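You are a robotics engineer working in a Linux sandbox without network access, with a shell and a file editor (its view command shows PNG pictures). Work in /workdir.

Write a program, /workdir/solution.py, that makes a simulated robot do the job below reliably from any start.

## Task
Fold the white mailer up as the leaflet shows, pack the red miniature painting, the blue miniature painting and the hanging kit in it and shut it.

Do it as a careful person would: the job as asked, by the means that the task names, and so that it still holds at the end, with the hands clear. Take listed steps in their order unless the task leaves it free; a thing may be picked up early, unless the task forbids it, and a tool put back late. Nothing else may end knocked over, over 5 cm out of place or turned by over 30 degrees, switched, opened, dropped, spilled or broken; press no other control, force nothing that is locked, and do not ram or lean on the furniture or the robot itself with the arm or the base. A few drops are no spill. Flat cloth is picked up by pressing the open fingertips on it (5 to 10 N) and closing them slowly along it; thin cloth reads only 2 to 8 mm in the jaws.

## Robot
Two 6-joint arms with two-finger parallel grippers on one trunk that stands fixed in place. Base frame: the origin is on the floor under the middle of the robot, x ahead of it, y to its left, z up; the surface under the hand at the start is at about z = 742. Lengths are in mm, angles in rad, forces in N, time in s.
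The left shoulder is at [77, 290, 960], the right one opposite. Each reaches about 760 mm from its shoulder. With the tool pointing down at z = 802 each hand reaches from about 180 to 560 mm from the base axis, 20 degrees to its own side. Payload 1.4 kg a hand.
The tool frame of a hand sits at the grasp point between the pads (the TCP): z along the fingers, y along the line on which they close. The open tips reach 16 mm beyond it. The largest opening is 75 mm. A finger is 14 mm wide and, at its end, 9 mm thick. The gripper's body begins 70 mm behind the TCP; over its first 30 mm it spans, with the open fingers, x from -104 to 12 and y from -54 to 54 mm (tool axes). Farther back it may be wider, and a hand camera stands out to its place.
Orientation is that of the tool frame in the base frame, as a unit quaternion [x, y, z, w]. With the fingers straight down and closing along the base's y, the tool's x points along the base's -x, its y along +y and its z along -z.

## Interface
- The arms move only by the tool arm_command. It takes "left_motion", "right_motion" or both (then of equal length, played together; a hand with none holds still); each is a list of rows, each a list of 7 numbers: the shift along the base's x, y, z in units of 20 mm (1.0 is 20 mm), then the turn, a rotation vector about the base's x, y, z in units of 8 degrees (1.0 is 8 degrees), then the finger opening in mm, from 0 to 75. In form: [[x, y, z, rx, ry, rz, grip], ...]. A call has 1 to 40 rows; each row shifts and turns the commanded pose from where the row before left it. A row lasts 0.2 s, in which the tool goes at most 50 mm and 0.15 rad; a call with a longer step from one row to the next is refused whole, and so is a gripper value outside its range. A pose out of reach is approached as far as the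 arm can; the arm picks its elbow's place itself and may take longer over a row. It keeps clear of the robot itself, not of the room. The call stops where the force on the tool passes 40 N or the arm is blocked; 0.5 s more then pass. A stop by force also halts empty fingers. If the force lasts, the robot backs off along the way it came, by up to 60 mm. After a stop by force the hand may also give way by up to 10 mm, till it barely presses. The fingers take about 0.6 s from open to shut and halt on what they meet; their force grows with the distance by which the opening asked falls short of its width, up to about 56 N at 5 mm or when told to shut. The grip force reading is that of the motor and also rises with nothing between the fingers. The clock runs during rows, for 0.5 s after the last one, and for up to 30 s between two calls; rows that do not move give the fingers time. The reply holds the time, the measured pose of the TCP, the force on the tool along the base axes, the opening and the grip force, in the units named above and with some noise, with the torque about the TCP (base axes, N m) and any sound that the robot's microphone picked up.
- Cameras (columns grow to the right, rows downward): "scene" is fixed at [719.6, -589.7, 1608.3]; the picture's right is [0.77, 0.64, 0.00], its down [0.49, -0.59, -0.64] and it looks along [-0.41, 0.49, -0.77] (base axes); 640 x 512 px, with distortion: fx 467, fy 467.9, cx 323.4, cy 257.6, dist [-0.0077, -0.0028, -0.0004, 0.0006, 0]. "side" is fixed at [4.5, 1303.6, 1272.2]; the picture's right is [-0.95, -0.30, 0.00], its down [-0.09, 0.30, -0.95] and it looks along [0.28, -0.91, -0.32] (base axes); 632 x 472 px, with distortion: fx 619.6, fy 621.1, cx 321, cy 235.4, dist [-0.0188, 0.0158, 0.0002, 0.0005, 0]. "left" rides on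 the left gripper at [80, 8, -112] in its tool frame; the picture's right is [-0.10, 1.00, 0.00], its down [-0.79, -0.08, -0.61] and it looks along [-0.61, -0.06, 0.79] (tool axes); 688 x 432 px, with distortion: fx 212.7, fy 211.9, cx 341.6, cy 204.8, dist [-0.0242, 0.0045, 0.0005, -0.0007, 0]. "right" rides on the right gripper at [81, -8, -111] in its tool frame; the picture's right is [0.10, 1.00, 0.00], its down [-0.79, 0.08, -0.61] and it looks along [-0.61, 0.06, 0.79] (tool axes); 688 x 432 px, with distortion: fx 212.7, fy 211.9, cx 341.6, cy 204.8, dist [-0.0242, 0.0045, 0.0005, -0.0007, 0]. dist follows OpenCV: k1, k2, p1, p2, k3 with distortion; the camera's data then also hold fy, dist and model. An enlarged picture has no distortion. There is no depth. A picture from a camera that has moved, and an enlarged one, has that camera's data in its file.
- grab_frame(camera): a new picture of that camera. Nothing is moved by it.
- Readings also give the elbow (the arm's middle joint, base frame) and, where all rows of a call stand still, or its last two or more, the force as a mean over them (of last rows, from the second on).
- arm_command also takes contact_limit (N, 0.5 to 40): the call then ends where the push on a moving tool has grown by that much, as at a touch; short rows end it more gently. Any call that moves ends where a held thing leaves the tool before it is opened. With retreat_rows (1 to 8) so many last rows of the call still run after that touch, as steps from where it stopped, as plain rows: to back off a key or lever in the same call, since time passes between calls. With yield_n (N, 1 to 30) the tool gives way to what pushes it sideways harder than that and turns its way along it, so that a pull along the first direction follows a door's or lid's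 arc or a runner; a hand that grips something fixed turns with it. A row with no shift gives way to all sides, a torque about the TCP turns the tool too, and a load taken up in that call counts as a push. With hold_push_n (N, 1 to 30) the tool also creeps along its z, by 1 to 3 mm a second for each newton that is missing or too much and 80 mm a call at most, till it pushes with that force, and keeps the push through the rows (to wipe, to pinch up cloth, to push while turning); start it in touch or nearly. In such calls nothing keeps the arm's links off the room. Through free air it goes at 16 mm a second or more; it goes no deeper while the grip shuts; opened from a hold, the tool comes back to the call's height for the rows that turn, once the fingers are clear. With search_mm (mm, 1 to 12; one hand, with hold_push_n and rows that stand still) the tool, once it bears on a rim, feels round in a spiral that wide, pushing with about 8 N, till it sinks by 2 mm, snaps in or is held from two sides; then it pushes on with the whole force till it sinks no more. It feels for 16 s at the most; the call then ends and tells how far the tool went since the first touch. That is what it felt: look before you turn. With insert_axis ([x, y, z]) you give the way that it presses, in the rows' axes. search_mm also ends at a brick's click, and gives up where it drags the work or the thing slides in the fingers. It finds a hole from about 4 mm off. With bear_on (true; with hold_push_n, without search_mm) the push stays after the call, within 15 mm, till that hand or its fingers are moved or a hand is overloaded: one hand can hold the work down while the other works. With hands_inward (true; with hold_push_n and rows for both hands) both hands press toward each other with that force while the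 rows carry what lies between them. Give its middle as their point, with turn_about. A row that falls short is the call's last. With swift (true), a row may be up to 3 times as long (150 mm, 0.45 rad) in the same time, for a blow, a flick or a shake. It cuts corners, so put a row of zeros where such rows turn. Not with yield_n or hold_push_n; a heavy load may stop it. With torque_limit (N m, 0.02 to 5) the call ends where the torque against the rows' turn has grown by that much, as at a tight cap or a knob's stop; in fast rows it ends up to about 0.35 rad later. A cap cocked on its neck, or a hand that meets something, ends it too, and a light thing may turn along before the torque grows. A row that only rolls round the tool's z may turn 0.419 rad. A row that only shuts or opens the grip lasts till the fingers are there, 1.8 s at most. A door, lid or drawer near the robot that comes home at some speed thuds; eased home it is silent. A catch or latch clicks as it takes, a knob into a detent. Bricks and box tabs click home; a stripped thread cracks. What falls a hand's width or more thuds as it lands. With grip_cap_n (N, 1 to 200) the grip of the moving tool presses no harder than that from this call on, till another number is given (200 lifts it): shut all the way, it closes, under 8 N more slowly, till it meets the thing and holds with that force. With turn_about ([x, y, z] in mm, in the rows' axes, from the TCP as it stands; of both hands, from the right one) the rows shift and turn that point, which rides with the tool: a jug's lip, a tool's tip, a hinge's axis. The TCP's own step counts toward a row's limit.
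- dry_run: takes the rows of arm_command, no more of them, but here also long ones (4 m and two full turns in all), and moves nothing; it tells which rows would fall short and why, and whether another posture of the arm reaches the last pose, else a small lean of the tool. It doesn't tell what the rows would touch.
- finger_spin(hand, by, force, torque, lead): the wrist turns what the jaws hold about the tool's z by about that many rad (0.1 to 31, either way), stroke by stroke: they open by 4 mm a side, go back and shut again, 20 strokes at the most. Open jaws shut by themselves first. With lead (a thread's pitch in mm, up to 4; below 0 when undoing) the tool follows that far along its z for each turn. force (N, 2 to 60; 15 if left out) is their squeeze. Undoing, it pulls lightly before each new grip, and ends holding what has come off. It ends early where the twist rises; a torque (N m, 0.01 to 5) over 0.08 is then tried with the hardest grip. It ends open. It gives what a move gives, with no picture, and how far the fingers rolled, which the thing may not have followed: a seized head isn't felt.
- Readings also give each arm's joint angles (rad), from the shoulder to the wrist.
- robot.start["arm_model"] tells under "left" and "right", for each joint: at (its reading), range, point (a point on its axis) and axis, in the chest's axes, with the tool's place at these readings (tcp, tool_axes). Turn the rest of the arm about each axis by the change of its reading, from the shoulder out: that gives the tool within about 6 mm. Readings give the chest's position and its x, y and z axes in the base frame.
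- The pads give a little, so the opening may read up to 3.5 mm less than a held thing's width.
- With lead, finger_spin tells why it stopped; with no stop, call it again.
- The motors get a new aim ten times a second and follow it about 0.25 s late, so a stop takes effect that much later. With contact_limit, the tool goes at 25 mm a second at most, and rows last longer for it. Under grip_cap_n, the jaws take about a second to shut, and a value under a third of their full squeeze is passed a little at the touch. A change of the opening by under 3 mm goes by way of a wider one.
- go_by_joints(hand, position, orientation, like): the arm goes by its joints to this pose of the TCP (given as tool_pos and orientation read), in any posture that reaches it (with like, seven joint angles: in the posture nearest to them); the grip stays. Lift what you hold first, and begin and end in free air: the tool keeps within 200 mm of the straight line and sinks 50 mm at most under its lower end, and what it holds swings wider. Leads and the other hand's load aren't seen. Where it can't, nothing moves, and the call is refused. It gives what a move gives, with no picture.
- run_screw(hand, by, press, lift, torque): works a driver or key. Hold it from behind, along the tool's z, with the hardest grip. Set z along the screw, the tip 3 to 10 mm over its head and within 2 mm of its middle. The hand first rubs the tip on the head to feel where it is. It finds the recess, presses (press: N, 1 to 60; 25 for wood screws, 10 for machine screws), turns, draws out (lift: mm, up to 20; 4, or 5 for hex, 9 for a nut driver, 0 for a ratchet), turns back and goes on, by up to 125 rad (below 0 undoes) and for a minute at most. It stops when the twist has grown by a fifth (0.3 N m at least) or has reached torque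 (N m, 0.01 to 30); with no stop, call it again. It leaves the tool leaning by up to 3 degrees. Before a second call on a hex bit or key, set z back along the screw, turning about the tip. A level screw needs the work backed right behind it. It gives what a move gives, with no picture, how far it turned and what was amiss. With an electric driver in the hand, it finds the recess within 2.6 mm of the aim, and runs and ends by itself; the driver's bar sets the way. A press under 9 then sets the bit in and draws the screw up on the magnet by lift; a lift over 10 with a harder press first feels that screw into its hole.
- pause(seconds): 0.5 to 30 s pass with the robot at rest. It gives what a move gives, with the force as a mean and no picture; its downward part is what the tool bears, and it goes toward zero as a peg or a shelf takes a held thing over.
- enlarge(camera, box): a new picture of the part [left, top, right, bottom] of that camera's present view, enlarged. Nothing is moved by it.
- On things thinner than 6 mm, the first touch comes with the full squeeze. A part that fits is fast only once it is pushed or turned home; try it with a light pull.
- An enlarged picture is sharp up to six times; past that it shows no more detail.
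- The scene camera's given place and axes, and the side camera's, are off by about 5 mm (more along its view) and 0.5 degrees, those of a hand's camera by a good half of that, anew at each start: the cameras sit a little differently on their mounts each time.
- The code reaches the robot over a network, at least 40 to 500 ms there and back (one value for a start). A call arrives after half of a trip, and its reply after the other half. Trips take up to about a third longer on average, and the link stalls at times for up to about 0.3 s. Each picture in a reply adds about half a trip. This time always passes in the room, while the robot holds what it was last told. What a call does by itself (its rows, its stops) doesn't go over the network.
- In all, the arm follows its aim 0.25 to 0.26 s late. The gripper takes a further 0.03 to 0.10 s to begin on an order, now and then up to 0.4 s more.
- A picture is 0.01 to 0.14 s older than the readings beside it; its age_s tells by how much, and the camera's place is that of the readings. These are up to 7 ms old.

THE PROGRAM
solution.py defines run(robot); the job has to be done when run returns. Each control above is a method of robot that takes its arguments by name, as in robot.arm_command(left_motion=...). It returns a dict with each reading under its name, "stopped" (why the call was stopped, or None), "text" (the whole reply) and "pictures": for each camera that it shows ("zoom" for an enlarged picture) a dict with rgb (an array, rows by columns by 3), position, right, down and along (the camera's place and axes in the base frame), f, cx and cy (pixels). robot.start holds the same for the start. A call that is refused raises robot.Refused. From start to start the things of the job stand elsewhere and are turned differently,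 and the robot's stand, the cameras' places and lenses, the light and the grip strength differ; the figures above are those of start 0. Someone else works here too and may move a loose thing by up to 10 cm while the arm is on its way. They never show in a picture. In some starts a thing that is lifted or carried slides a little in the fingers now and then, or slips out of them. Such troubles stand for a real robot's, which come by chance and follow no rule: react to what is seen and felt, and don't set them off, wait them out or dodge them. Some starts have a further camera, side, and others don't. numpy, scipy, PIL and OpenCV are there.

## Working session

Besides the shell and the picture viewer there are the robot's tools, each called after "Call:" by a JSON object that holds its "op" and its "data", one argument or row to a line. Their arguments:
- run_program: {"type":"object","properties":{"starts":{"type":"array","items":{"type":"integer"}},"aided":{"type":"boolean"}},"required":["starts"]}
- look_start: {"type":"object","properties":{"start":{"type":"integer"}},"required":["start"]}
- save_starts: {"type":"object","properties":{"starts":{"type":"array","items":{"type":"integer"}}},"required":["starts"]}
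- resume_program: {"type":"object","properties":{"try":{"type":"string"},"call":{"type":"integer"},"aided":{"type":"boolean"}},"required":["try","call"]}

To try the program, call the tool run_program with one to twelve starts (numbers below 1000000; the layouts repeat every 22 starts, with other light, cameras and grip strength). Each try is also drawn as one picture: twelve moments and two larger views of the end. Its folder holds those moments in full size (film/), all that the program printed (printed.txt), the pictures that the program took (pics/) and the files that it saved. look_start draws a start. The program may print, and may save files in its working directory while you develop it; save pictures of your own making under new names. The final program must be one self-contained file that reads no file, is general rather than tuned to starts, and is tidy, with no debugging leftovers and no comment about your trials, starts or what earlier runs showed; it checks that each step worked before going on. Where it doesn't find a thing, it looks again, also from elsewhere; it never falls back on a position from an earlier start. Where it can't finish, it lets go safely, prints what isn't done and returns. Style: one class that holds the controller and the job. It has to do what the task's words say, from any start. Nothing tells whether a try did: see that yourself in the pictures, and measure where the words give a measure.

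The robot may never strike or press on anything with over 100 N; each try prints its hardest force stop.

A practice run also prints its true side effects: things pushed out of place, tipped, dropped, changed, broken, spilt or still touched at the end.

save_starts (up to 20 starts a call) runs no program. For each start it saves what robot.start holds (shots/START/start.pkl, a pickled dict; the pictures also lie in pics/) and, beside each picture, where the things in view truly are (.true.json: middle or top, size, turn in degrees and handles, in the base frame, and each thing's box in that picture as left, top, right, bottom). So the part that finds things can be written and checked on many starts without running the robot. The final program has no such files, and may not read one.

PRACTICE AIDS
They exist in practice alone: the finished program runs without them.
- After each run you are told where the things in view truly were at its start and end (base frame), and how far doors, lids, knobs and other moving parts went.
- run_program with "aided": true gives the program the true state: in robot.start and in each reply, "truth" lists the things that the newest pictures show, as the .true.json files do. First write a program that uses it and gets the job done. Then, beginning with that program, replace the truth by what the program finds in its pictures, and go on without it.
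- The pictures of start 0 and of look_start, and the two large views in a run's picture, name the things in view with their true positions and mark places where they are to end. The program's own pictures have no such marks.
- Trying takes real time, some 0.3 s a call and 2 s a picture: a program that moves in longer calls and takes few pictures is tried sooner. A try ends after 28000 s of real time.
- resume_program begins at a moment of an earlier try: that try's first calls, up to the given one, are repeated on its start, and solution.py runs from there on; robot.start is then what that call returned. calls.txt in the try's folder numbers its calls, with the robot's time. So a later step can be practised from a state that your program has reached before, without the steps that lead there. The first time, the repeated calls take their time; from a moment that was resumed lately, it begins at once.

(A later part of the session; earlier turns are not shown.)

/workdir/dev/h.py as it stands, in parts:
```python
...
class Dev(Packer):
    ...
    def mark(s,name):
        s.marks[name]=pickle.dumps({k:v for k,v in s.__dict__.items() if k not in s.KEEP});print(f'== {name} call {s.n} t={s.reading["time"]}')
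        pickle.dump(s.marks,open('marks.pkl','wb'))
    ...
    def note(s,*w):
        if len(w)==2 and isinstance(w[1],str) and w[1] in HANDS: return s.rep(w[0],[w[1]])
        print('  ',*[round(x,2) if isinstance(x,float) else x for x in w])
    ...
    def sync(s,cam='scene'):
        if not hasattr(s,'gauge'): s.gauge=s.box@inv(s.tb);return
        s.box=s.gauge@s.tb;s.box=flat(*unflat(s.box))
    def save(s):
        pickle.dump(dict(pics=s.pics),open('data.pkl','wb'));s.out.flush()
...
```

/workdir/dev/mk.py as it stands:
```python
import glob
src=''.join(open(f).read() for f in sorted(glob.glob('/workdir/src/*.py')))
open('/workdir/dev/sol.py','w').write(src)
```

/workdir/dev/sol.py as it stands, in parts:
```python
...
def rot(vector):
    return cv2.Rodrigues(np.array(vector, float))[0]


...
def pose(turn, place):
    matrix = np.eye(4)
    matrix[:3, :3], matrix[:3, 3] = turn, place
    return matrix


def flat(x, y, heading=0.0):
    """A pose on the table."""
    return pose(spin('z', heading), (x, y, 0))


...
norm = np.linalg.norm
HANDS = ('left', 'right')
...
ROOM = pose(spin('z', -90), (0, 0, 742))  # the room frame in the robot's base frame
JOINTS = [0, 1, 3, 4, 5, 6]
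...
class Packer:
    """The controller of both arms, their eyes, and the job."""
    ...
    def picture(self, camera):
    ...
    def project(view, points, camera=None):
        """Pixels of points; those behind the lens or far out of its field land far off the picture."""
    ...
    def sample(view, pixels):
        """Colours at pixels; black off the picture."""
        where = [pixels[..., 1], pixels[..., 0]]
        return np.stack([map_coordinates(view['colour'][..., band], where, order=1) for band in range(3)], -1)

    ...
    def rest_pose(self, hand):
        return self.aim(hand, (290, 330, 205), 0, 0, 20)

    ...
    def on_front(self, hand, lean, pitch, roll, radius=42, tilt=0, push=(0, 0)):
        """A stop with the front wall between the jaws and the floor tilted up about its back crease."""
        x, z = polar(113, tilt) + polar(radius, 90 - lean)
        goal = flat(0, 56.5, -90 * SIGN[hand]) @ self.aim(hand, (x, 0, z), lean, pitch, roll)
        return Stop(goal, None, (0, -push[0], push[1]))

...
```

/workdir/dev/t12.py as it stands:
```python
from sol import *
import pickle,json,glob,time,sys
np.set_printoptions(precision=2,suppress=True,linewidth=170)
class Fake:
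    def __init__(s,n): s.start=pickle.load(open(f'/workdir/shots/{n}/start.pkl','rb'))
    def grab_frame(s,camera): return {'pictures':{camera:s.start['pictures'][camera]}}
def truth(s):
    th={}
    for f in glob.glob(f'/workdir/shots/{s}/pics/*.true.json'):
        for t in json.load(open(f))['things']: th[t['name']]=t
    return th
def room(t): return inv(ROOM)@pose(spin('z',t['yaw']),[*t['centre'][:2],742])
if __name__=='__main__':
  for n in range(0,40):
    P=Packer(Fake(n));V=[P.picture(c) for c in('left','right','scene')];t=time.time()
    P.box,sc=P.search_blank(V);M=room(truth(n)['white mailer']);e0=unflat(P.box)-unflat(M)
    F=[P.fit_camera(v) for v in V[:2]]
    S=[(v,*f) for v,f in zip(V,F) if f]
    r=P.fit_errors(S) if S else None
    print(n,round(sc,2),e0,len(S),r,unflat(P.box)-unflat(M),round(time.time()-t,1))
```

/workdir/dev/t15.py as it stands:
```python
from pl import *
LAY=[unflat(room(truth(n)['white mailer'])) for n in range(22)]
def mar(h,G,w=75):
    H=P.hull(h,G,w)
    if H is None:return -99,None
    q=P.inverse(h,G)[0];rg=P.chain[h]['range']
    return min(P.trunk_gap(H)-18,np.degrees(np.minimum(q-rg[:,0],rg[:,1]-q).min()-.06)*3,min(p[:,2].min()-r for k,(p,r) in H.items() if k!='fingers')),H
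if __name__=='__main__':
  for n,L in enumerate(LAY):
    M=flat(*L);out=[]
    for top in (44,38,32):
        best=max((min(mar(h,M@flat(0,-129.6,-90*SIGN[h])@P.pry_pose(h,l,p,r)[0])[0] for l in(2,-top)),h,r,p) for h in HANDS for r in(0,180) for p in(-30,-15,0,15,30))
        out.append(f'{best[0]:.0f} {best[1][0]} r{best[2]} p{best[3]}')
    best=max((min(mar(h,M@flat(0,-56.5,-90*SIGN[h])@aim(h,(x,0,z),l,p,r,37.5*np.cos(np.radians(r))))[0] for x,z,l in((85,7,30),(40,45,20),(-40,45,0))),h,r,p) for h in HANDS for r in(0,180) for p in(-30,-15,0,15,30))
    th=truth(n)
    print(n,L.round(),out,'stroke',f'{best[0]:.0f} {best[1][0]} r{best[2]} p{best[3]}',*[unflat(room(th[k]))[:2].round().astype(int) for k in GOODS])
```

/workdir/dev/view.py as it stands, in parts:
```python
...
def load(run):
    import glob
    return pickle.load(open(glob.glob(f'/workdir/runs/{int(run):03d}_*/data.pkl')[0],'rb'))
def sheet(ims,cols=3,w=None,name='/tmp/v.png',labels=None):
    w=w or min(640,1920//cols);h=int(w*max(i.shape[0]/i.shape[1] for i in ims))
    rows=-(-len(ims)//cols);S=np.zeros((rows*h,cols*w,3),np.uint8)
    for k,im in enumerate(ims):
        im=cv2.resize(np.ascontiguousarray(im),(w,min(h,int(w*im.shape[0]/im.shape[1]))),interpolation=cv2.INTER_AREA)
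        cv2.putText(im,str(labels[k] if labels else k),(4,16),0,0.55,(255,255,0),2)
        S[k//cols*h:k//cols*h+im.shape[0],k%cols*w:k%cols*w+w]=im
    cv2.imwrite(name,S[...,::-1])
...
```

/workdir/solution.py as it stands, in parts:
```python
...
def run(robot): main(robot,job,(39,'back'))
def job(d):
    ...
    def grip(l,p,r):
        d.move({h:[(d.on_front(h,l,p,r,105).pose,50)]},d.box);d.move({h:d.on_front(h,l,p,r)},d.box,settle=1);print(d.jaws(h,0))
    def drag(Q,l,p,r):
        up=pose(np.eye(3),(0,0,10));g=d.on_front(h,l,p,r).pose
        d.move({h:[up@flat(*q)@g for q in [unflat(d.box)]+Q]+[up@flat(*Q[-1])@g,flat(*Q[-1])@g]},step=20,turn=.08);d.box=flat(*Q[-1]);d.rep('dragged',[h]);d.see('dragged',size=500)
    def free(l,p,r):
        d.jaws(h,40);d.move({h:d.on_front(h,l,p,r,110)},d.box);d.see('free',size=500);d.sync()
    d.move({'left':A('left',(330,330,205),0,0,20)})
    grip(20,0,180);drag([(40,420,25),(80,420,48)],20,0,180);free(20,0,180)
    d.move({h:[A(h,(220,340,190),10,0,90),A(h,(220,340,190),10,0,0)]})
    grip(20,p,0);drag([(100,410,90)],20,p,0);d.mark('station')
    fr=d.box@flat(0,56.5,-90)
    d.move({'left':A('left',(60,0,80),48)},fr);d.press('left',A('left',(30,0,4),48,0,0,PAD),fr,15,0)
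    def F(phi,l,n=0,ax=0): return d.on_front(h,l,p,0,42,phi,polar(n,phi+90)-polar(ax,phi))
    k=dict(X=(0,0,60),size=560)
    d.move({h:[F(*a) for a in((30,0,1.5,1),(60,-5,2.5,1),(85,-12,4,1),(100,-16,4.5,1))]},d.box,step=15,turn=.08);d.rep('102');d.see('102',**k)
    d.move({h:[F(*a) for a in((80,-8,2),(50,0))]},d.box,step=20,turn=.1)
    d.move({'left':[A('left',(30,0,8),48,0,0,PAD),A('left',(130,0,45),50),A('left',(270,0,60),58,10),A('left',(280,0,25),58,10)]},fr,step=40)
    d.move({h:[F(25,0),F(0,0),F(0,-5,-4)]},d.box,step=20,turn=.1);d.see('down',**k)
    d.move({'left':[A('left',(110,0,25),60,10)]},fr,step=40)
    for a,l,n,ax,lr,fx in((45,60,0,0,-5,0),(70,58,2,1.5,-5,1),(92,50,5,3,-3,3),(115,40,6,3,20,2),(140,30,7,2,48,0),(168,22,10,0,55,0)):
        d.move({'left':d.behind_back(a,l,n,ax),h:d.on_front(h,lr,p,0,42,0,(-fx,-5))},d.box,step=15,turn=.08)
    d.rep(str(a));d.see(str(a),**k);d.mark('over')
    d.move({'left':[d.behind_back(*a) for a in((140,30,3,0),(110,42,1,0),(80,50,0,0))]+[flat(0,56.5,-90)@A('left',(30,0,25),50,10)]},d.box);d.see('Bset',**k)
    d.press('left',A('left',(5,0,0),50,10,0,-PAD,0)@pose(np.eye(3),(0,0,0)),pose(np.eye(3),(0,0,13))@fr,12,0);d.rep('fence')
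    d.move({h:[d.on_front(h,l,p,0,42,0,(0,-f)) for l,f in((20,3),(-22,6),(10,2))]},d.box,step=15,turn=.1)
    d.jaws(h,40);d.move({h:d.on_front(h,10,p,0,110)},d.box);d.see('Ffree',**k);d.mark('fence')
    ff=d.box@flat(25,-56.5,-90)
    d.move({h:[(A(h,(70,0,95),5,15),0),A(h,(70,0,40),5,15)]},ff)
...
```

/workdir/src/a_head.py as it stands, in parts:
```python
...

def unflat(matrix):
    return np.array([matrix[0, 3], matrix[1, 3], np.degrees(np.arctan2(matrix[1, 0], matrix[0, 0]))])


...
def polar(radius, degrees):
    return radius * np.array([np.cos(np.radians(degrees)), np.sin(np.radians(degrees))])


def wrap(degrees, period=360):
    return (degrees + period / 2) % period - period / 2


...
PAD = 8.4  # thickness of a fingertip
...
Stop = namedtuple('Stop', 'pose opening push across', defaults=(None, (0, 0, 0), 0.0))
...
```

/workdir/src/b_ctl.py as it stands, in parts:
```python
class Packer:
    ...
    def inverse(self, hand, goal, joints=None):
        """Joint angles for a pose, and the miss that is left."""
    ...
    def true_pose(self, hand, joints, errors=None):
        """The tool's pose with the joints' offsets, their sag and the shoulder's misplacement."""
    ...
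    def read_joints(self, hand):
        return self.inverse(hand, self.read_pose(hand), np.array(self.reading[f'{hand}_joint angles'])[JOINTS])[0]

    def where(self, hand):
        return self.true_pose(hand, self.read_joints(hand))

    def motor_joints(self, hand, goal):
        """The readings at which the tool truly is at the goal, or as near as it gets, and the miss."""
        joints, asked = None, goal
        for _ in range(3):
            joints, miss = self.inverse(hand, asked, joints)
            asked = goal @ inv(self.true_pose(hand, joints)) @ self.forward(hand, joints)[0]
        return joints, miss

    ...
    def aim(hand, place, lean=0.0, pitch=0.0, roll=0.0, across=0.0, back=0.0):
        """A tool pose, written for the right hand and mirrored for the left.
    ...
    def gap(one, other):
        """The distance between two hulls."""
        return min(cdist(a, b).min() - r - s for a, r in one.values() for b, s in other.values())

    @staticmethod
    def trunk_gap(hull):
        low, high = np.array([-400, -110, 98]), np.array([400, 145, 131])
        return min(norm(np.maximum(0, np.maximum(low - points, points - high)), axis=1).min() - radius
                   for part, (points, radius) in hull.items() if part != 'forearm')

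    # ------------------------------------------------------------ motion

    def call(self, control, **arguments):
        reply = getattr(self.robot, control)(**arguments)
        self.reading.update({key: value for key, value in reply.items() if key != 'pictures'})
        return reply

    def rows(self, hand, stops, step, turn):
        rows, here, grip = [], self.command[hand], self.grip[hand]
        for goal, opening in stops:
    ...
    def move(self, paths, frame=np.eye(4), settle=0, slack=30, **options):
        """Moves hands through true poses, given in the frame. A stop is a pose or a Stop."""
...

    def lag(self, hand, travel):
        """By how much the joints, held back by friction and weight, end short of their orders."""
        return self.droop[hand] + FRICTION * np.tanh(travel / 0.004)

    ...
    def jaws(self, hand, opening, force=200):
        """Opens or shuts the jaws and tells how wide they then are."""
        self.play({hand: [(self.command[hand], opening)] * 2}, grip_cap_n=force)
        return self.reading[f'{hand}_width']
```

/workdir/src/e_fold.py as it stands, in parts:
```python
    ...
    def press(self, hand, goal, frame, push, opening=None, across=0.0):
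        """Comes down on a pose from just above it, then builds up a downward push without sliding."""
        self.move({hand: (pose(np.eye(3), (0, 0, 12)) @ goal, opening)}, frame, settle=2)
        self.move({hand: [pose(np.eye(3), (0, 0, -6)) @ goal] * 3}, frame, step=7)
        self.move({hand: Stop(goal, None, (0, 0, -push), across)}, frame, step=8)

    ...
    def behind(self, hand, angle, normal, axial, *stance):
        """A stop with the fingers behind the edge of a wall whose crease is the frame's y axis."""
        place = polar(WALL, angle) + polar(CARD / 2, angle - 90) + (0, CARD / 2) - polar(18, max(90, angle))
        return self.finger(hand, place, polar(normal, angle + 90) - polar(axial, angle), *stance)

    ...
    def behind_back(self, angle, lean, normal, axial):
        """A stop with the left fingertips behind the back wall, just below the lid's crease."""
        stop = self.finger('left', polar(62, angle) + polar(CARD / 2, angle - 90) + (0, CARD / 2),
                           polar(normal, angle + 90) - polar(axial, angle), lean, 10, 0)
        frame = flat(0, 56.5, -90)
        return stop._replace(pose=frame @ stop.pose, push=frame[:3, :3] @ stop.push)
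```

View /tmp/v.png

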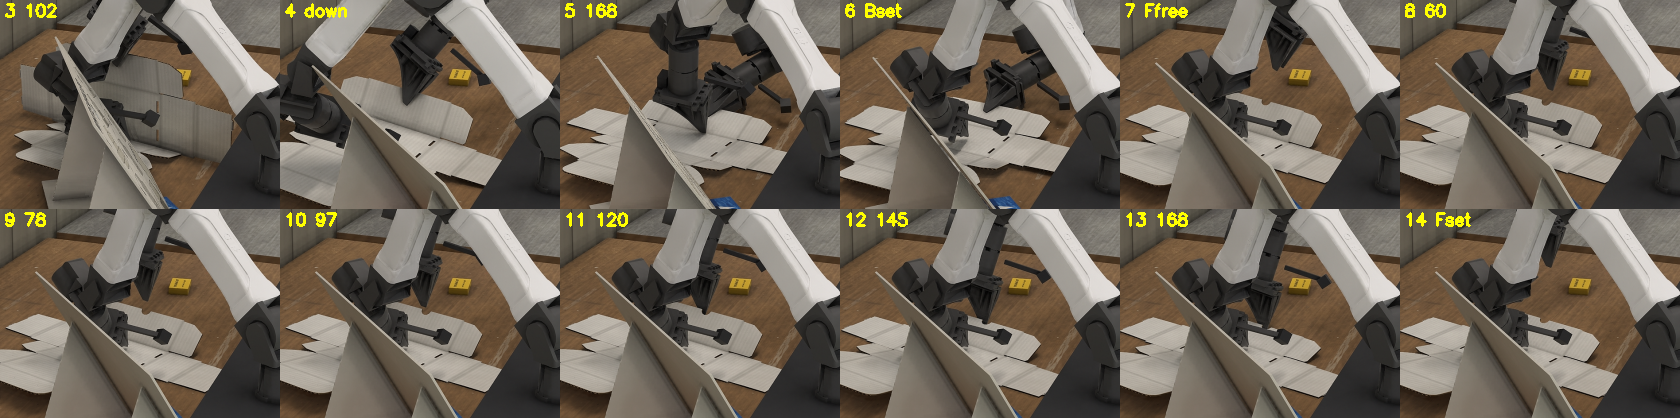

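```bash
cd /workdir/dev; cat > t18.py <<'E'
from t12 import *
from view import sheet
ims=[]
for n in range(22):
    P=Packer(Fake(n));V=P.picture('scene')
    xs,ys=np.arange(-700,700,4),np.arange(950,100,-4)
    g=np.stack(np.meshgrid(xs,ys,[0]),-1)[:,:,0]
    im=P.sample(V,P.project(V,g)).clip(0,255).astype(np.uint8).copy()
    for x in range(-600,700,200): cv2.line(im,((x+700)//4,0),((x+700)//4,300),(0,255,255) if x==0 else (0,120,120),1)
    for y in range(200,900,200): cv2.line(im,(0,(950-y)//4),(400,(950-y)//4),(0,120,120),1)
    ims.append(im)
sheet(ims,5,350)
E
python3 t18.py
```

```text
(no output)
```

View /tmp/v.png

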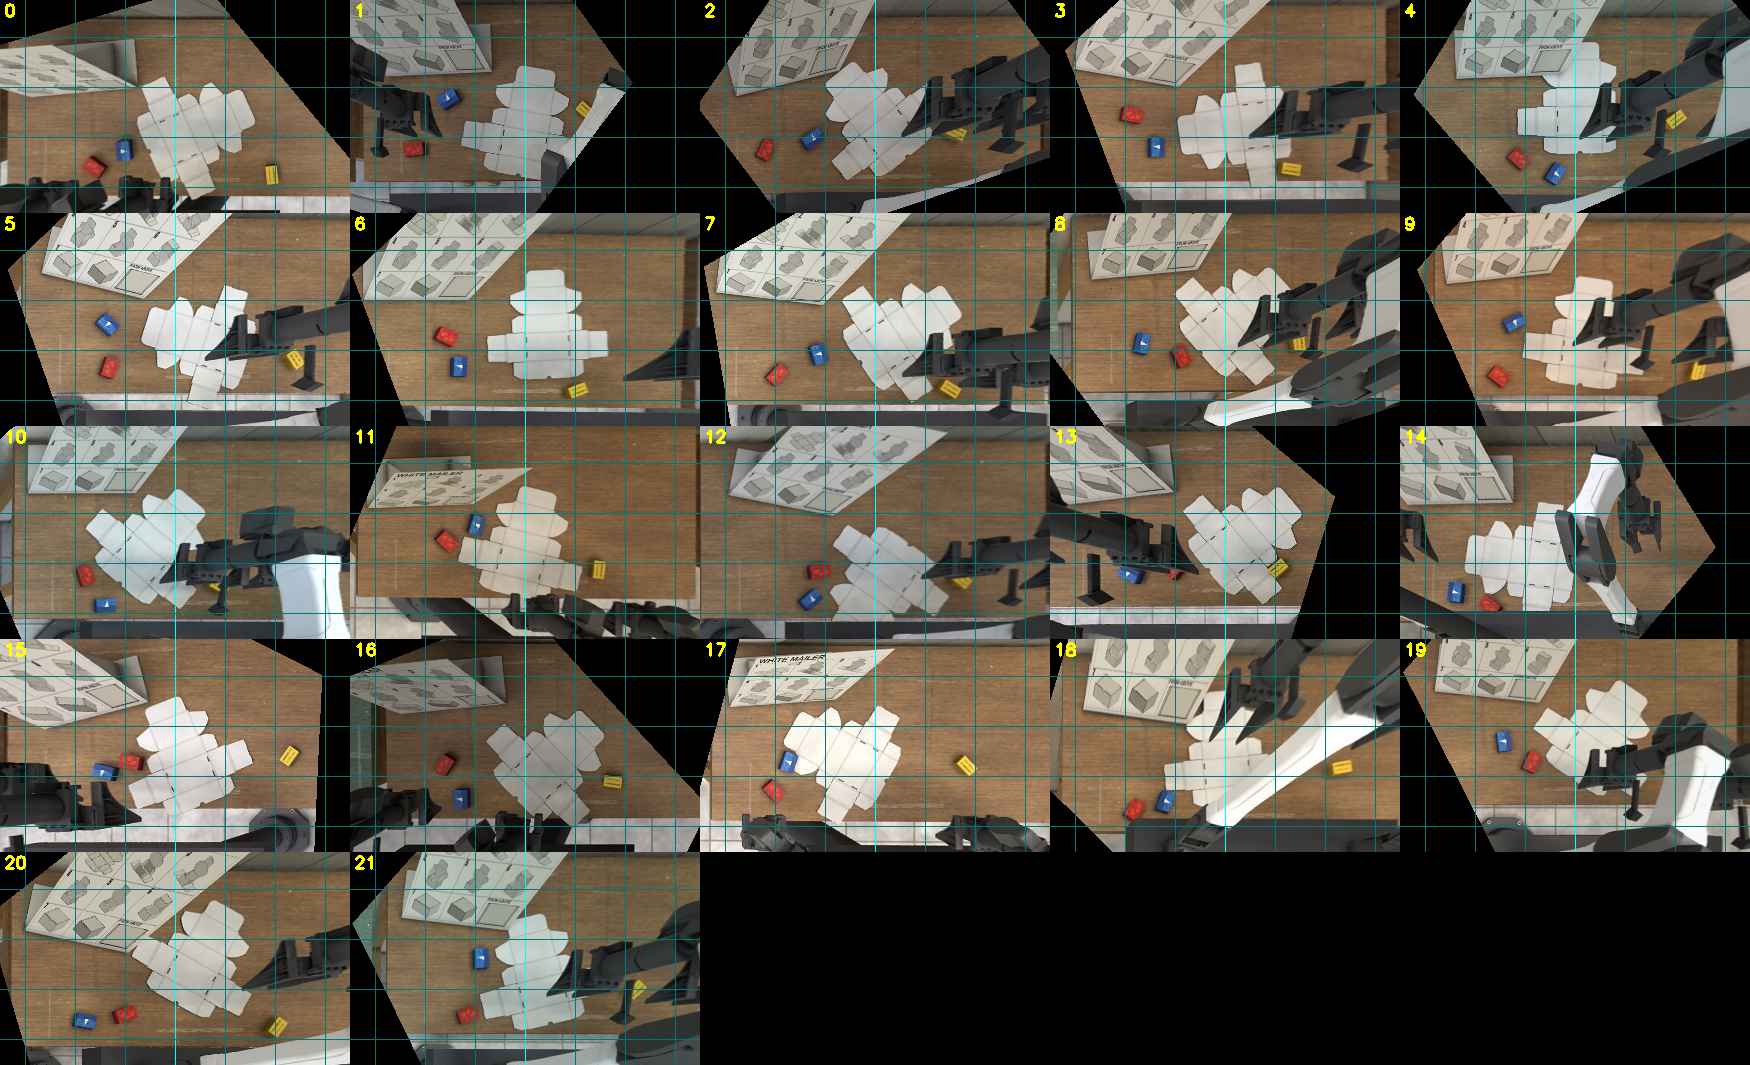

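```bash
cd /workdir; sed -n '70,80p' runs/042_start18/calls.txt | cut -c1-200; ls runs/042_start18/film; python3 - <<'E'
import sys; sys.path.insert(0,'/workdir/dev')
from view import *
D=load(42);P=D['pics']
sheet([P[i]['rgb'] for i in (3,4)],2,630)
E
```

```text
70 111.5 s arm_command
71 112.4 s arm_command
72 114.1 s arm_command
73 117.0 s arm_command
74 121.5 s arm_command
75 121.7 s enlarge
76 124.2 s arm_command
77 127.2 s arm_command
78 129.6 s arm_command
79 129.7 s enlarge
80 131.4 s arm_command
00_56s.png
01_63s.png
02_75s.png
03_81s.png
04_96s.png
05_103s.png
06_117s.png
07_124s.png
08_139s.png
09_148s.png
10_166s.png
11_172s.png
```

View /tmp/v.png

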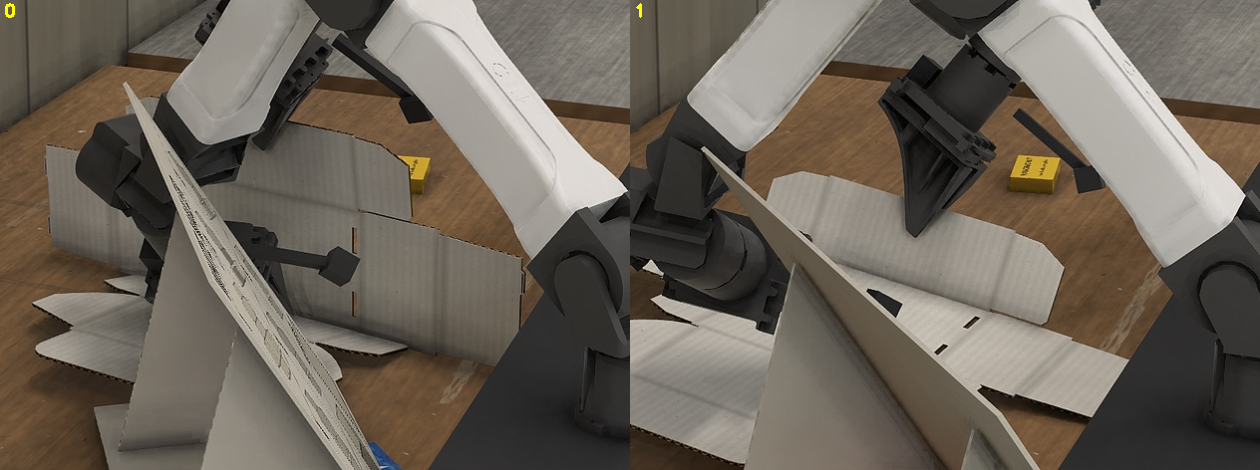

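```bash
cd /workdir; python3 - <<'E'
import sys; sys.path.insert(0,'/workdir/dev')
from view import *
import glob
f=sorted(glob.glob('runs/042_start18/film/*.png'))
sheet([cv2.imread(f[i])[...,::-1] for i in (3,5,7,8)],4,480)
print(json.load(open(glob.glob('shots/18/pics/*side.json')[0])))
E
```

```text
Traceback (most recent call last):
  File "<stdin>", line 6, in <module>
NameError: name 'json' is not defined. Did you forget to import 'json'?
```

View /tmp/v.png

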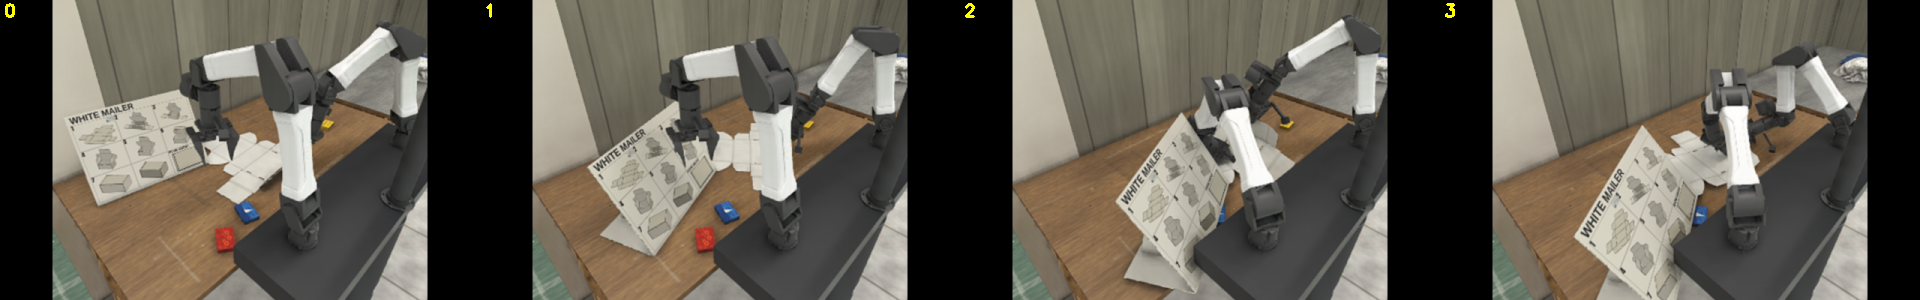

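```bash
cd /workdir; sed -i 's/drag(\[(40,420,25),(80,420,48)\],20,0,180)/drag([(100,400,5),(150,400,25),(190,400,48)],20,0,180)/; s/drag(\[(100,410,90)\],20,p,0)/drag([(190,400,70),(150,400,90)],20,p,0)/; s/A(h,(220,340,190),10,0,90),A(h,(220,340,190),10,0,0)/A(h,(300,340,190),10,0,90),A(h,(300,340,190),10,0,0)/; s/(168,22,10,0,55,0)/(168,25,10,0,55,0)/' solution.py
```

```text
(no output)
```

Call:
{"op": "resume_program", "data": {
  "try": "039_start18",
  "call": 50,
  "aided": true
}}

```text
start 18: the program ran to its end; ended at 85 s after 5 calls; force stops 0; side effects: art mailer front is still touched; picture: runs/043_start18/film.png
truly, at the start (base frame, mm): white mailer middle [413.0, 9.0, 744.0], turned -85.0 degrees; red miniature painting middle [258.0, 377.0, 750.0], turned 145.0 degrees; white mailer inside top [417.0, 9.0, 745.0], turned -85.0 degrees; blue miniature painting middle [290.0, 258.0, 750.0], turned 162.0 degrees; hanging kit middle [423.0, -422.0, 750.0], turned -80.0 degrees; white mailer right front ear middle [333.0, -114.0, 744.0], turned to 0.4 degrees (shut 90.0, open 0.0); white mailer left inner wall middle [394.0, 217.0, 744.0], turned to 0.0 degrees (shut 90.0, open 0.0); white mailer left wall top middle [398.0, 178.0, 744.0], turned to -0.0 degrees (shut 90.0, open 0.0); white mailer front wall middle [321.0, 1.0, 744.0], turned to 0.2 degrees (shut 90.0, open 0.0); white mailer left outer wall middle [402.0, 139.0, 744.0], turned to 0.0 degrees (shut 90.0, open 0.0); white mailer right outer wall middle [425.0, -120.0, 744.0], turned to -0.0 degrees (shut 90.0, open 0.0); white mailer left front ear middle [312.0, 115.0, 744.0], turned to 0.3 degrees (shut 90.0, open 0.0); white mailer right wall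 top middle [429.0, -160.0, 744.0], turned to 0.0 degrees (shut 90.0, open 0.0); white mailer right inner wall middle [433.0, -199.0, 744.0], turned to 0.1 degrees (shut 90.0, open 0.0); white mailer left back ear middle [494.0, 132.0, 744.0], turned to 0.5 degrees (shut 90.0, open 0.0); white mailer right back ear middle [515.0, -97.0, 744.0], turned to 0.3 degrees (shut 90.0, open 0.0)
truly, at the end (base frame, mm): white mailer middle [414.0, 9.0, 744.0], turned -84.0 degrees; red miniature painting middle [258.0, 377.0, 750.0], turned 145.0 degrees; white mailer inside top [418.0, 10.0, 745.0], turned -84.0 degrees; blue miniature painting middle [290.0, 258.0, 750.0], turned 162.0 degrees; hanging kit middle [423.0, -422.0, 750.0], turned -80.0 degrees; white mailer front wall middle [346.0, 2.0, 778.0], turned to 69.9 degrees (shut 90.0, open 0.0); white mailer right front ear middle [358.0, -113.0, 777.0], turned to 0.3 degrees (shut 90.0, open 0.0); white mailer left front ear middle [334.0, 116.0, 777.0], turned to 0.3 degrees (shut 90.0, open 0.0); white mailer right outer wall middle [428.0, -120.0, 744.0], turned to 0.0 degrees (shut 90.0, open 0.0); white mailer left outer wall middle [400.0, 138.0, 744.0], turned to 0.0 degrees (shut 90.0, open 0.0); white mailer back wall middle [507.0, 19.0, 744.0], turned to 0.3 degrees (shut 90.0, open 0.0); white mailer right wall top middle [432.0, -160.0, 744.0], turned to 0.0 degrees (shut 90.0, open 0.0); white mailer left wall top middle [396.0, 178.0, 744.0], turned to -0.0 degrees (shut 90.0, open 0.0); white mailer right back ear middle [517.0, -96.0, 744.0], turned to 0.3 degrees (shut 90.0, open 0.0); white mailer left back ear middle [493.0, 133.0, 744.0], turned to 0.5 degrees (shut 90.0, open 0.0); white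 mailer right inner wall middle [436.0, -199.0, 744.0], turned to 0.1 degrees (shut 90.0, open 0.0)
truly, parts that move: white mailer right front ear turns from 90 (shut) to 0 (open) degrees: 0.4 at the start, 0.3 to 0.4 on the way, 0.3 at the end; white mailer left inner wall turns from 90 (shut) to 0 (open) degrees: 0 at the start, 0 to 0 on the way, 0 at the end; white mailer left wall top turns from 90 (shut) to 0 (open) degrees: -0 at the start, -0 to -0 on the way, -0 at the end; white mailer front wall turns from 90 (shut) to 0 (open) degrees: 0.2 at the start, 0.2 to 69.9 on the way, 69.9 at the end; white mailer left outer wall turns from 90 (shut) to 0 (open) degrees: 0 at the start, 0 to 0 on the way, 0 at the end; white mailer right outer wall turns from 90 (shut) to 0 (open) degrees: -0 at the start, -0 to -0 on the way, 0 at the end; white mailer left front ear turns from 90 (shut) to 0 (open) degrees: 0.3 at the start, 0.3 to 0.3 on the way, 0.3 at the end; white mailer right wall top turns from 90 (shut) to 0 (open) degrees: 0 at the start, 0 to 0 on the way, 0 at the end
```

```bash
cd /workdir; ./v 3: 6 280 | cut -c1-170
```

```text
/workdir/runs/043_start18
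resumed back 50 [np.float64(1.2), np.float64(1.1)]
2.4
Traceback (most recent call last):
  File "/workdir/dev/h.py", line 69, in main
    try: job(d)
         ~~~^^^
  File "solution.py", line 14, in job
    grip(20,0,180);drag([(100,400,5),(150,400,25),(190,400,48)],20,0,180);free(20,0,180)
                   ~~~~^^^^^^^^^^^^^^^^^^^^^^^^^^^^^^^^^^^^^^^^^^^^^^^^^^
  File "solution.py", line 10, in drag
    d.move({h:[up@flat(*q)@g for q in [unflat(d.box)]+Q]+[up@flat(*Q[-1])@g,flat(*Q[-1])@g]},step=20,turn=.08);d.box=flat(*Q[-1]);d.rep('dragged',[h]);d.see('dragged',siz
    ~~~~~~^^^^^^^^^^^^^^^^^^^^^^^^^^^^^^^^^^^^^^^^^^^^^^^^^^^^^^^^^^^^^^^^^^^^^^^^^^^^^^^^^^^^^^^^^^^^^^^^^^^^
  File "/workdir/dev/sol.py", line 315, in move
    raise RuntimeError(f'a place is out of reach of the {hand} hand')
RuntimeError: a place is out of reach of the right handTraceback (most recent call last):
  File "/workdir/dev/view.py", line 22, in <module>
    sheet([P[i]['rgb'] for i in idx],cols,int(sys.argv[4]) if len(sys.argv)>4 else None,labels=[f"{i} {P[i]['tag']}" for i in idx])
    ~~~~~^^^^^^^^^^^^^^^^^^^^^^^^^^^^^^^^^^^^^^^^^^^^^^^^^^^^^^^^^^^^^^^^^^^^^^^^^^^^^^^^^^^^^^^^^^^^^^^^^^^^^^^^^^^^^^^^^^^^^^^^^^
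  File "/workdir/dev/view.py", line 7, in sheet
    w=w or min(640,1920//cols);h=int(w*max(i.shape[0]/i.shape[1] for i in ims))
                                       ~~~^^^^^^^^^^^^^^^^^^^^^^^^^^^^^^^^^^^^
ValueError: max() iterable argument is empty
```

View /tmp/v.png

```text
The path /tmp/v.png does not exist. Please provide a valid path.
```

```bash
cd /workdir; python3 - <<'E'
s=open('src/b_ctl.py').read()
s=s.replace('''    # ------------------------------------------------------------ motion
''','''    def margin(self, hand, goal, opening=0):
        """How much room an arm has at a pose: to the trunk, to the table and to its joints' ends."""
        hull = self.hull(hand, goal, opening)
        if hull is None:
            return -99.0
        joints, (low, high) = self.inverse(hand, goal)[0], self.chain[hand]['range'].T
        return min(self.trunk_gap(hull) - 18, 3 * np.degrees(np.minimum(joints - low, high - joints).min() - .06),
                   *(points[:, 2].min() - radius for part, (points, radius) in hull.items() if part != 'fingers'))

    # ------------------------------------------------------------ motion
''')
open('src/b_ctl.py','w').write(s)
E
cat > dev/dry.py <<'E'
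"""offline check of solution.py's job"""
import sys; sys.path.insert(0,'/workdir/dev'); sys.path.insert(0,'/workdir')
import h,os
from h import *
from pl import pdist
os.makedirs('/tmp/dry',exist_ok=True);os.chdir('/tmp/dry')
class R:
    start={}
def dry(cls):
  class Dry(cls):
    def __init__(s,robot,resume=None):
        out=sys.stdout;super().__init__(robot,resume);sys.stdout=s.out=out;s.T=0
    def play(s,stops,step=30,turn=.13,**o):
        rows={k:s.rows(k,p,step,turn) for k,p in stops.items()};worst={}
        n=max(map(len,rows.values()));s.T+=n*.2+.9
        for i in range(n):
            for k,p in rows.items():
                if i<len(p):
                    r=p[i];tw,sf=np.radians(r[3:6])*8@ROOM[:3,:3],20*np.array(r[:3])@ROOM[:3,:3]
                    s.command[k]=pose(rot(tw)@s.command[k][:3,:3],s.command[k][:3,3]+sf);s.grip[k]=r[6]
            if i%2 and i<n-1: continue
            H={k:s.hull(k,s.command[k],s.grip[k]) for k in HANDS};c={}
            for k in rows:
                if H[k] is None: c[k+' ik']=-99
                else:
                    c[k+' slab']=s.trunk_gap(H[k])-18
                    c[k+' leaflet']=min((np.hypot(np.maximum(0,p[:,0]+130),np.maximum(0,585+np.maximum(p[:,2],0)*.2-p[:,1]))-r).min() for p,r in H[k].values())-10
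            if all(H.values()): c['arms']=s.gap(*H.values())-45
            for k,v in c.items():
                if v<worst.get(k,(0,))[0]: worst[k]=(round(v),f'{i+1}/{n}')
        if worst:
            import traceback;print('  DRY',[f'{f.name}:{f.lineno}' for f in traceback.extract_stack() if f.name not in('<module>','main','play','move','run')][-3:],worst)
        for k in rows:
            P=ROOM@s.command[k];s.reading[k+'_tool_pos']=P[:3,3];s.reading[k+'_orientation']=Rotation.from_matrix(P[:3,:3]).as_quat()
            q=np.zeros(7);q[JOINTS]=s.inverse(k,s.command[k])[0];s.reading[k+'_joint angles']=q;s.reading[k+'_width']=max(2.6,s.grip[k])
        return True
    def call(s,*a,**k): return {'text':'','stopped':None}
    def see(s,*a,**k): pass
    rep=tr=sync=mark=save=picture=look=note=see
  return Dry
import solution
def main(robot,job,resume=None,cls=Dev):
    d=dry(cls)(robot,resume);d.DRY=True
    job(d);print('dry ok, seconds',round(d.T))
if __name__=='__main__':
    solution.main=main;solution.run(R())
E
cd dev; python3 mk.py; cat > t19.py <<'E'
from t15 import *
def route(a,b):
    n=int(max(norm((b-a)[:2])/40,abs(b[2]-a[2])/8))+1
    return [a+(b-a)*i/n for i in range(1,n+1)]
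for C in((150,400),(130,390)):
  print(C)
  for h,r,p in [(h,r,p) for h in HANDS for r in(0,180) for p in(-15,0,15,30)]:
    o=''
    for hd in range(-70,151,10):
        M=flat(*C,hd);m=min(P.margin(h,M@P.on_front(h,20,p,r,rad).pose,40) for rad in(42,105))
        o+='#' if m>20 else '+' if m>8 else '.'
        if hd in(-10,40,80): o+='|'
    print(h[0],f'{r:3} {p:3}',o)
E
python3 t19.py
```

```text
(150, 400)
l   0 -15 ####+..|.....|....|.......
l   0   0 ####...|.....|....|.......
l   0  15 ###+...|.....|....|.......
l   0  30 ###....|.....|....|.......
l 180 -15 .######|###..|....|.......
l 180   0 #######|#....|....|.......
l 180  15 ######.|.....|....|.......
l 180  30 ####...|.....|....|.......
r   0 -15 .......|#####|####|#......
r   0   0 .......|.####|####|####...
r   0  15 .......|..###|####|#######
r   0  30 .......|...##|####|#######
r 180 -15 #######|####.|....|.......
r 180   0 #######|#####|....|.......
r 180  15 ..+####|#####|+...|.......
r 180  30 .....##|#####|#...|.......
(130, 390)
l   0 -15 #####..|.....|....|.......
l   0   0 ####...|.....|....|.......
l   0  15 ###+...|.....|....|.......
l   0  30 ###....|.....|....|.......
l 180 -15 .######|###..|....|.......
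l 180   0 #######|#....|....|.......
l 180  15 ######.|.....|....|.......
l 180  30 ##+++..|.....|....|.......
r   0 -15 .......|.####|####|#+.....
r   0   0 .......|.####|####|####+..
r   0  15 .......|..###|####|#######
r   0  30 .......|...##|####|#######
r 180 -15 #######|####.|....|.......
r 180   0 #######|#####|....|.......
r 180  15 ...####|#####|#...|.......
r 180  30 .....+#|###++|+...|.......
```

```bash
cd /workdir; python3 - <<'E'
s=open('src/b_ctl.py').read()
s=s.replace('''    def lag(self, hand, travel):''','''    def travel(self, goals, frame=np.eye(4), **options):
        """Takes free hands straight to their goals, each wrist turning the way that its joints allow."""
        paths = {}
        for hand, stop in goals.items():
            stop = Stop(*stop) if isinstance(stop, tuple) else Stop(stop)
            here, goal = self.where(hand), frame @ stop.pose
            start, end = self.read_joints(hand), self.motor_joints(hand, goal)[0]
            shares = np.linspace(0, 1, int(np.abs(end - start).max() / 0.8) + 2)[1:]
            paths[hand] = [Stop(pose(self.true_pose(hand, start + share * (end - start))[:3, :3],
                                     here[:3, 3] + share * (goal - here)[:3, 3]), stop.opening) for share in shares]
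        return self.move(paths, step=45, turn=0.14, **options)

    def lag(self, hand, travel):''')
open('src/b_ctl.py','w').write(s)
s=open('src/a_head.py').read()
s=s.replace('''def unflat(matrix):''','''def up(height):
    return pose(np.eye(3), (0, 0, height))


def unflat(matrix):''')
open('src/a_head.py','w').write(s)
s=open('src/e_fold.py').read()
s=s.replace("pose(np.eye(3), (0, 0, 12))","up(12)").replace("pose(np.eye(3), (0, 0, -6))","up(-6)")
s+='''
    def route(self, goal):
        """Poses of the mailer on its way to a goal: it first slides there, then turns."""
        start = unflat(self.box)
        count, turn = int(norm(goal[:2] - start[:2]) / 40) + 1, wrap(goal[2] - start[2])
        slide = np.linspace(start, (*goal[:2], start[2]), count + 1)
        return [flat(*place) for place in np.r_[slide, np.linspace(slide[-1], slide[-1] + (0, 0, turn),
                                                                   int(abs(turn) / 6) + 2)[1:]]]

    def pinch_front(self, hand, pitch, roll):
        lean = np.clip(85 - self.bend['front'], 5, 30)
        self.travel({hand: (self.on_front(hand, lean, pitch, roll, 115).pose, 55)}, self.box)
        self.move({hand: self.on_front(hand, lean, pitch, roll)}, self.box, settle=1)
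        return 1 < self.jaws(hand, 0) < 6

    def pull(self, hand, pitch, roll, route, lean=20):
        """Takes the mailer along a route by its front wall, lifted a little."""
        grip = self.on_front(hand, lean, pitch, roll).pose
        self.move({hand: [up(8) @ place @ grip for place in route + route[-1:]] + [route[-1] @ grip]}, step=25, turn=.1)
        self.box = route[-1]

    def release_front(self, hand, pitch, roll, lean=20):
        self.jaws(hand, 45)
        self.move({hand: self.on_front(hand, lean, pitch, roll, 115)}, self.box)

    def drag(self, goal, last):
        """Brings the mailer to a goal in as many grips as it takes, and keeps the last grip."""
        for _ in range(5):
            route = self.route(np.array(goal, float))

            def length(stance):
                return len(list(itertools.takewhile(lambda place: min(
                    self.margin(stance[0], place @ self.on_front(stance[0], 20, *stance[1:], radius).pose, 45)
                    for radius in (42, 115)) > 8, route)))

            stances = [last] + list(itertools.product(HANDS[::-1], (0, 15, -15, 30), (180, 0)))
            stance = last if length(last) == len(route) else max(stances, key=length)
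            self.note('drag', stance, length(stance), len(route))
            if self.pinch_front(*stance):
                self.pull(*stance, route[:length(stance)])
                if stance == last and length(last) == len(route):
                    return
            self.release_front(*stance)
            self.travel({stance[0]: self.rest_pose(stance[0])})
            self.look()
        raise RuntimeError('the mailer could not be turned')

    def fold_back(self):
        """The right hand holds the front wall throughout; the lid points to the left."""
        crease = self.box @ flat(0, 56.5, -90)

        def tilted(tilt, lean, normal=0):
            return self.on_front('right', lean, 30, 0, 42, tilt, polar(normal, tilt + 90))

        def left(x, z, lean, pitch=0):
            return self.aim('left', (x, 0, z), lean, pitch, 0, PAD)

        self.travel({'left': (left(60, 80, 48), 0)}, crease)
        self.press('left', left(30, 4, 48), crease, 15)
        self.move({'right': [tilted(30, 0, 1.5), tilted(60, -5, 2.5), tilted(85, -12, 4), tilted(100, -16, 4.5)]},
                  self.box, step=15, turn=.08)
        self.note('rolled')
        self.move({'right': [tilted(80, -8, 2), tilted(50, 0)]}, self.box, step=20, turn=.1)
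        self.move({'left': [left(30, 8, 48), left(130, 45, 50), left(270, 60, 58, 10), left(280, 20, 58, 10)]},
                  crease, step=40)
        self.move({'right': [tilted(25, 0), tilted(0, 0), tilted(0, -5, -4)]}, self.box, step=20, turn=.1)
        self.note('down')
        self.move({'left': left(110, 20, 60, 10)}, crease, step=40)
        for *stop, lean, against in ((45, 60, 0, 0, -5, 0), (70, 58, 2, 1.5, -5, 1), (92, 50, 5, 3, -3, 3),
                                     (115, 40, 6, 3, 20, 2), (140, 30, 7, 2, 48, 0), (168, 25, 10, 0, 55, 0)):
            self.move({'left': self.behind_back(*stop),
                       'right': self.on_front('right', lean, 30, 0, push=(-against, -5))}, self.box, step=15, turn=.08)
        self.note('over')
        self.move({'left': [self.behind_back(*stop) for stop in ((140, 30, 3, 0), (110, 42, 1, 0), (80, 50, 0, 0))]
                   + [flat(0, 56.5, -90) @ left(45, 20, 50, 10)]}, self.box)
        self.note('back set')

    def fold_front(self):
        """The left fingertips stand on the table behind the back wall, so that the mailer cannot slide."""
        self.press('left', self.aim('left', (16, 0, 0), 50, 10, 0, PAD), self.box @ flat(0, 56.5, -90), 12)
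        self.move({'right': [self.on_front('right', lean, 30, 0, push=(0, -push))
                             for lean, push in ((20, 3), (-22, 6), (10, 2))]}, self.box, step=15, turn=.1)
        self.release_front('right', 30, 0, 10)
        self.note('free')
        crease = self.box @ flat(25, -56.5, -90)
        self.move({'right': [(self.aim('right', (75, 0, z), 5, 15), 0) for z in (95, 40)]}, crease)
        for stop in ((60, 0, 0, 5), (78, 2.5, 2, 3), (97, 5, 3.5, 5), (120, 6, 3, 12), (145, 7, 2, 18), (168, 8.5, 1, 20)):
            self.move({'right': self.behind('right', *stop, 15, 0)}, crease, step=12, turn=.08)
            self.note(str(stop[0]))
        self.move({'right': [self.behind('right', *stop, 15, 0) for stop in ((140, 3, 0, 18), (110, 1, 0, 12), (80, 0, 0, 5))]
                   + [self.aim('right', (30, 0, 120), 5, 15)]}, crease)
        self.note('front set')
'''
open('src/e_fold.py','w').write(s)
s=open('dev/h.py').read()
s=s.replace('''        if len(w)==2 and isinstance''','''        if len(w)==1 and isinstance(w[0],str):
            if getattr(s,'REP',1): s.rep(w[0])
            return s.see(w[0],**getattr(s,'K',dict(X=(0,0,60),size=560)))
        if len(w)==2 and isinstance''')
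s=s.replace('''    def save(s):''','''    def look(s,*a,**k):
        s.see('look',size=560);s.sync();s.bend.update({k:v for k,v in s.tang.items() if k in s.bend})
    def save(s):''')
open('dev/h.py','w').write(s)
E
cd dev; python3 mk.py; cd ..; cat > solution.py <<'E'
import sys; sys.path.insert(0,'/workdir/dev')
from h import *
def run(robot): main(robot,job,(39,'back'))
def job(d):
    d.look();d.bend['front']=62
    d.travel({'left':d.rest_pose('left')})
    d.drag((150,400,90),('right',30,0));d.note('station');d.mark('station')
    d.fold_back();d.mark('B')
    d.fold_front();d.mark('F')
E
python3 dev/dry.py
```

```text
  DRY ['job:8', 'fold_back:698'] {'arms': (-5, '19/19')}
dry ok, seconds 98
```

```bash
cd /workdir; sed -i "s/self.press('left', left(30, 4, 48), crease, 15)/self.press('left', left(32, 4, 52), crease, 15)/; s/\[left(30, 8, 48), left(130, 45, 50)/[left(32, 8, 52), left(130, 45, 52)/" src/e_fold.py; cd dev; python3 mk.py; cd ..; python3 dev/dry.py
```

```text
dry ok, seconds 98
```

Call:
{"op": "resume_program", "data": {
  "try": "039_start18",
  "call": 50,
  "aided": true
}}

```text
start 18: the program ran to its end; ended at 179 s after 63 calls; force stops 0; side effects: art mailer back is still touched; picture: runs/044_start18/film.png
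truly, at the start (base frame, mm): white mailer middle [413.0, 9.0, 744.0], turned -85.0 degrees; red miniature painting middle [258.0, 377.0, 750.0], turned 145.0 degrees; white mailer inside top [417.0, 9.0, 745.0], turned -85.0 degrees; blue miniature painting middle [290.0, 258.0, 750.0], turned 162.0 degrees; hanging kit middle [423.0, -422.0, 750.0], turned -80.0 degrees; white mailer right front ear middle [333.0, -114.0, 744.0], turned to 0.4 degrees (shut 90.0, open 0.0); white mailer left inner wall middle [394.0, 217.0, 744.0], turned to 0.0 degrees (shut 90.0, open 0.0); white mailer left wall top middle [398.0, 178.0, 744.0], turned to -0.0 degrees (shut 90.0, open 0.0); white mailer front wall middle [321.0, 1.0, 744.0], turned to 0.2 degrees (shut 90.0, open 0.0); white mailer left outer wall middle [402.0, 139.0, 744.0], turned to 0.0 degrees (shut 90.0, open 0.0); white mailer right outer wall middle [425.0, -120.0, 744.0], turned to -0.0 degrees (shut 90.0, open 0.0); white mailer left front ear middle [312.0, 115.0, 744.0], turned to 0.3 degrees (shut 90.0, open 0.0); white mailer right wall top middle [429.0, -160.0, 744.0], turned to 0.0 degrees (shut 90.0, open 0.0); white mailer right inner wall middle [433.0, -199.0, 744.0], turned to 0.1 degrees (shut 90.0, open 0.0); white mailer left back ear middle [494.0, 132.0, 744.0], turned to 0.5 degrees (shut 90.0, open 0.0); white mailer right back ear middle [515.0, -97.0, 744.0], turned to 0.3 degrees (shut 90.0, open 0.0)
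truly, at the end (base frame, mm): white mailer middle [401.0, -151.0, 756.0], turned 0.0 degrees; red miniature painting middle [186.0, 337.0, 750.0], turned 125.0 degrees; white mailer inside top [401.0, -147.0, 757.0], turned 0.0 degrees; blue miniature painting middle [225.0, 234.0, 750.0], turned 126.0 degrees; hanging kit middle [437.0, -460.0, 750.0], turned -81.0 degrees; white mailer back wall middle [401.0, -59.0, 743.0], turned to 13.0 degrees (shut 90.0, open 0.0); white mailer front wall middle [402.0, -209.0, 805.0], turned to 71.6 degrees (shut 90.0, open 0.0); white mailer right back ear middle [516.0, -60.0, 744.0], turned to 0.2 degrees (shut 90.0, open 0.0); white mailer lid middle [400.0, 32.0, 744.0], turned to 0.0 degrees (shut 90.0, open 0.0); white mailer left back ear middle [286.0, -62.0, 744.0], turned to 1.2 degrees (shut 90.0, open 0.0); white mailer right front ear middle [517.0, -209.0, 804.0], turned to -1.1 degrees (shut 90.0, open 0.0); white mailer right outer wall middle [531.0, -150.0, 757.0], turned to 1.7 degrees (shut 90.0, open 0.0); white mailer left outer wall middle [271.0, -152.0, 757.0], turned to 1.7 degrees (shut 90.0, open 0.0); white mailer left front ear middle [287.0, -211.0, 804.0], turned to -1.1 degrees (shut 90.0, open 0.0); white mailer right lid wing middle [509.0, 32.0, 744.0], turned to -0.0 degrees (shut 90.0, open 0.0); white mailer left lid wing middle [291.0, 31.0, 746.0], turned to 4.6 degrees (shut 90.0, open 0.0)
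truly, parts that move: white mailer right front ear turns from 90 (shut) to 0 (open) degrees: 0.4 at the start, -2.5 to 0.4 on the way, -1.1 at the end; white mailer left inner wall turns from 90 (shut) to 0 (open) degrees: 0 at the start, 0 to 5.6 on the way, 1.4 at the end; white mailer left wall top turns from 90 (shut) to 0 (open) degrees: -0 at the start, -0 to 5.7 on the way, 0.9 at the end; white mailer front wall turns from 90 (shut) to 0 (open) degrees: 0.2 at the start, 0.2 to 137.3 on the way, 71.6 at the end; white mailer left outer wall turns from 90 (shut) to 0 (open) degrees: 0 at the start, -0.7 to 2.7 on the way, 1.7 at the end; white mailer right outer wall turns from 90 (shut) to 0 (open) degrees: -0 at the start, -0.9 to 1.9 on the way, 1.7 at the end; white mailer left front ear turns from 90 (shut) to 0 (open) degrees: 0.3 at the start, -2.6 to 1.5 on the way, -1.1 at the end; white mailer right wall top turns from 90 (shut) to 0 (open) degrees: 0 at the start, 0 to 0 on the way, 0 at the end
```

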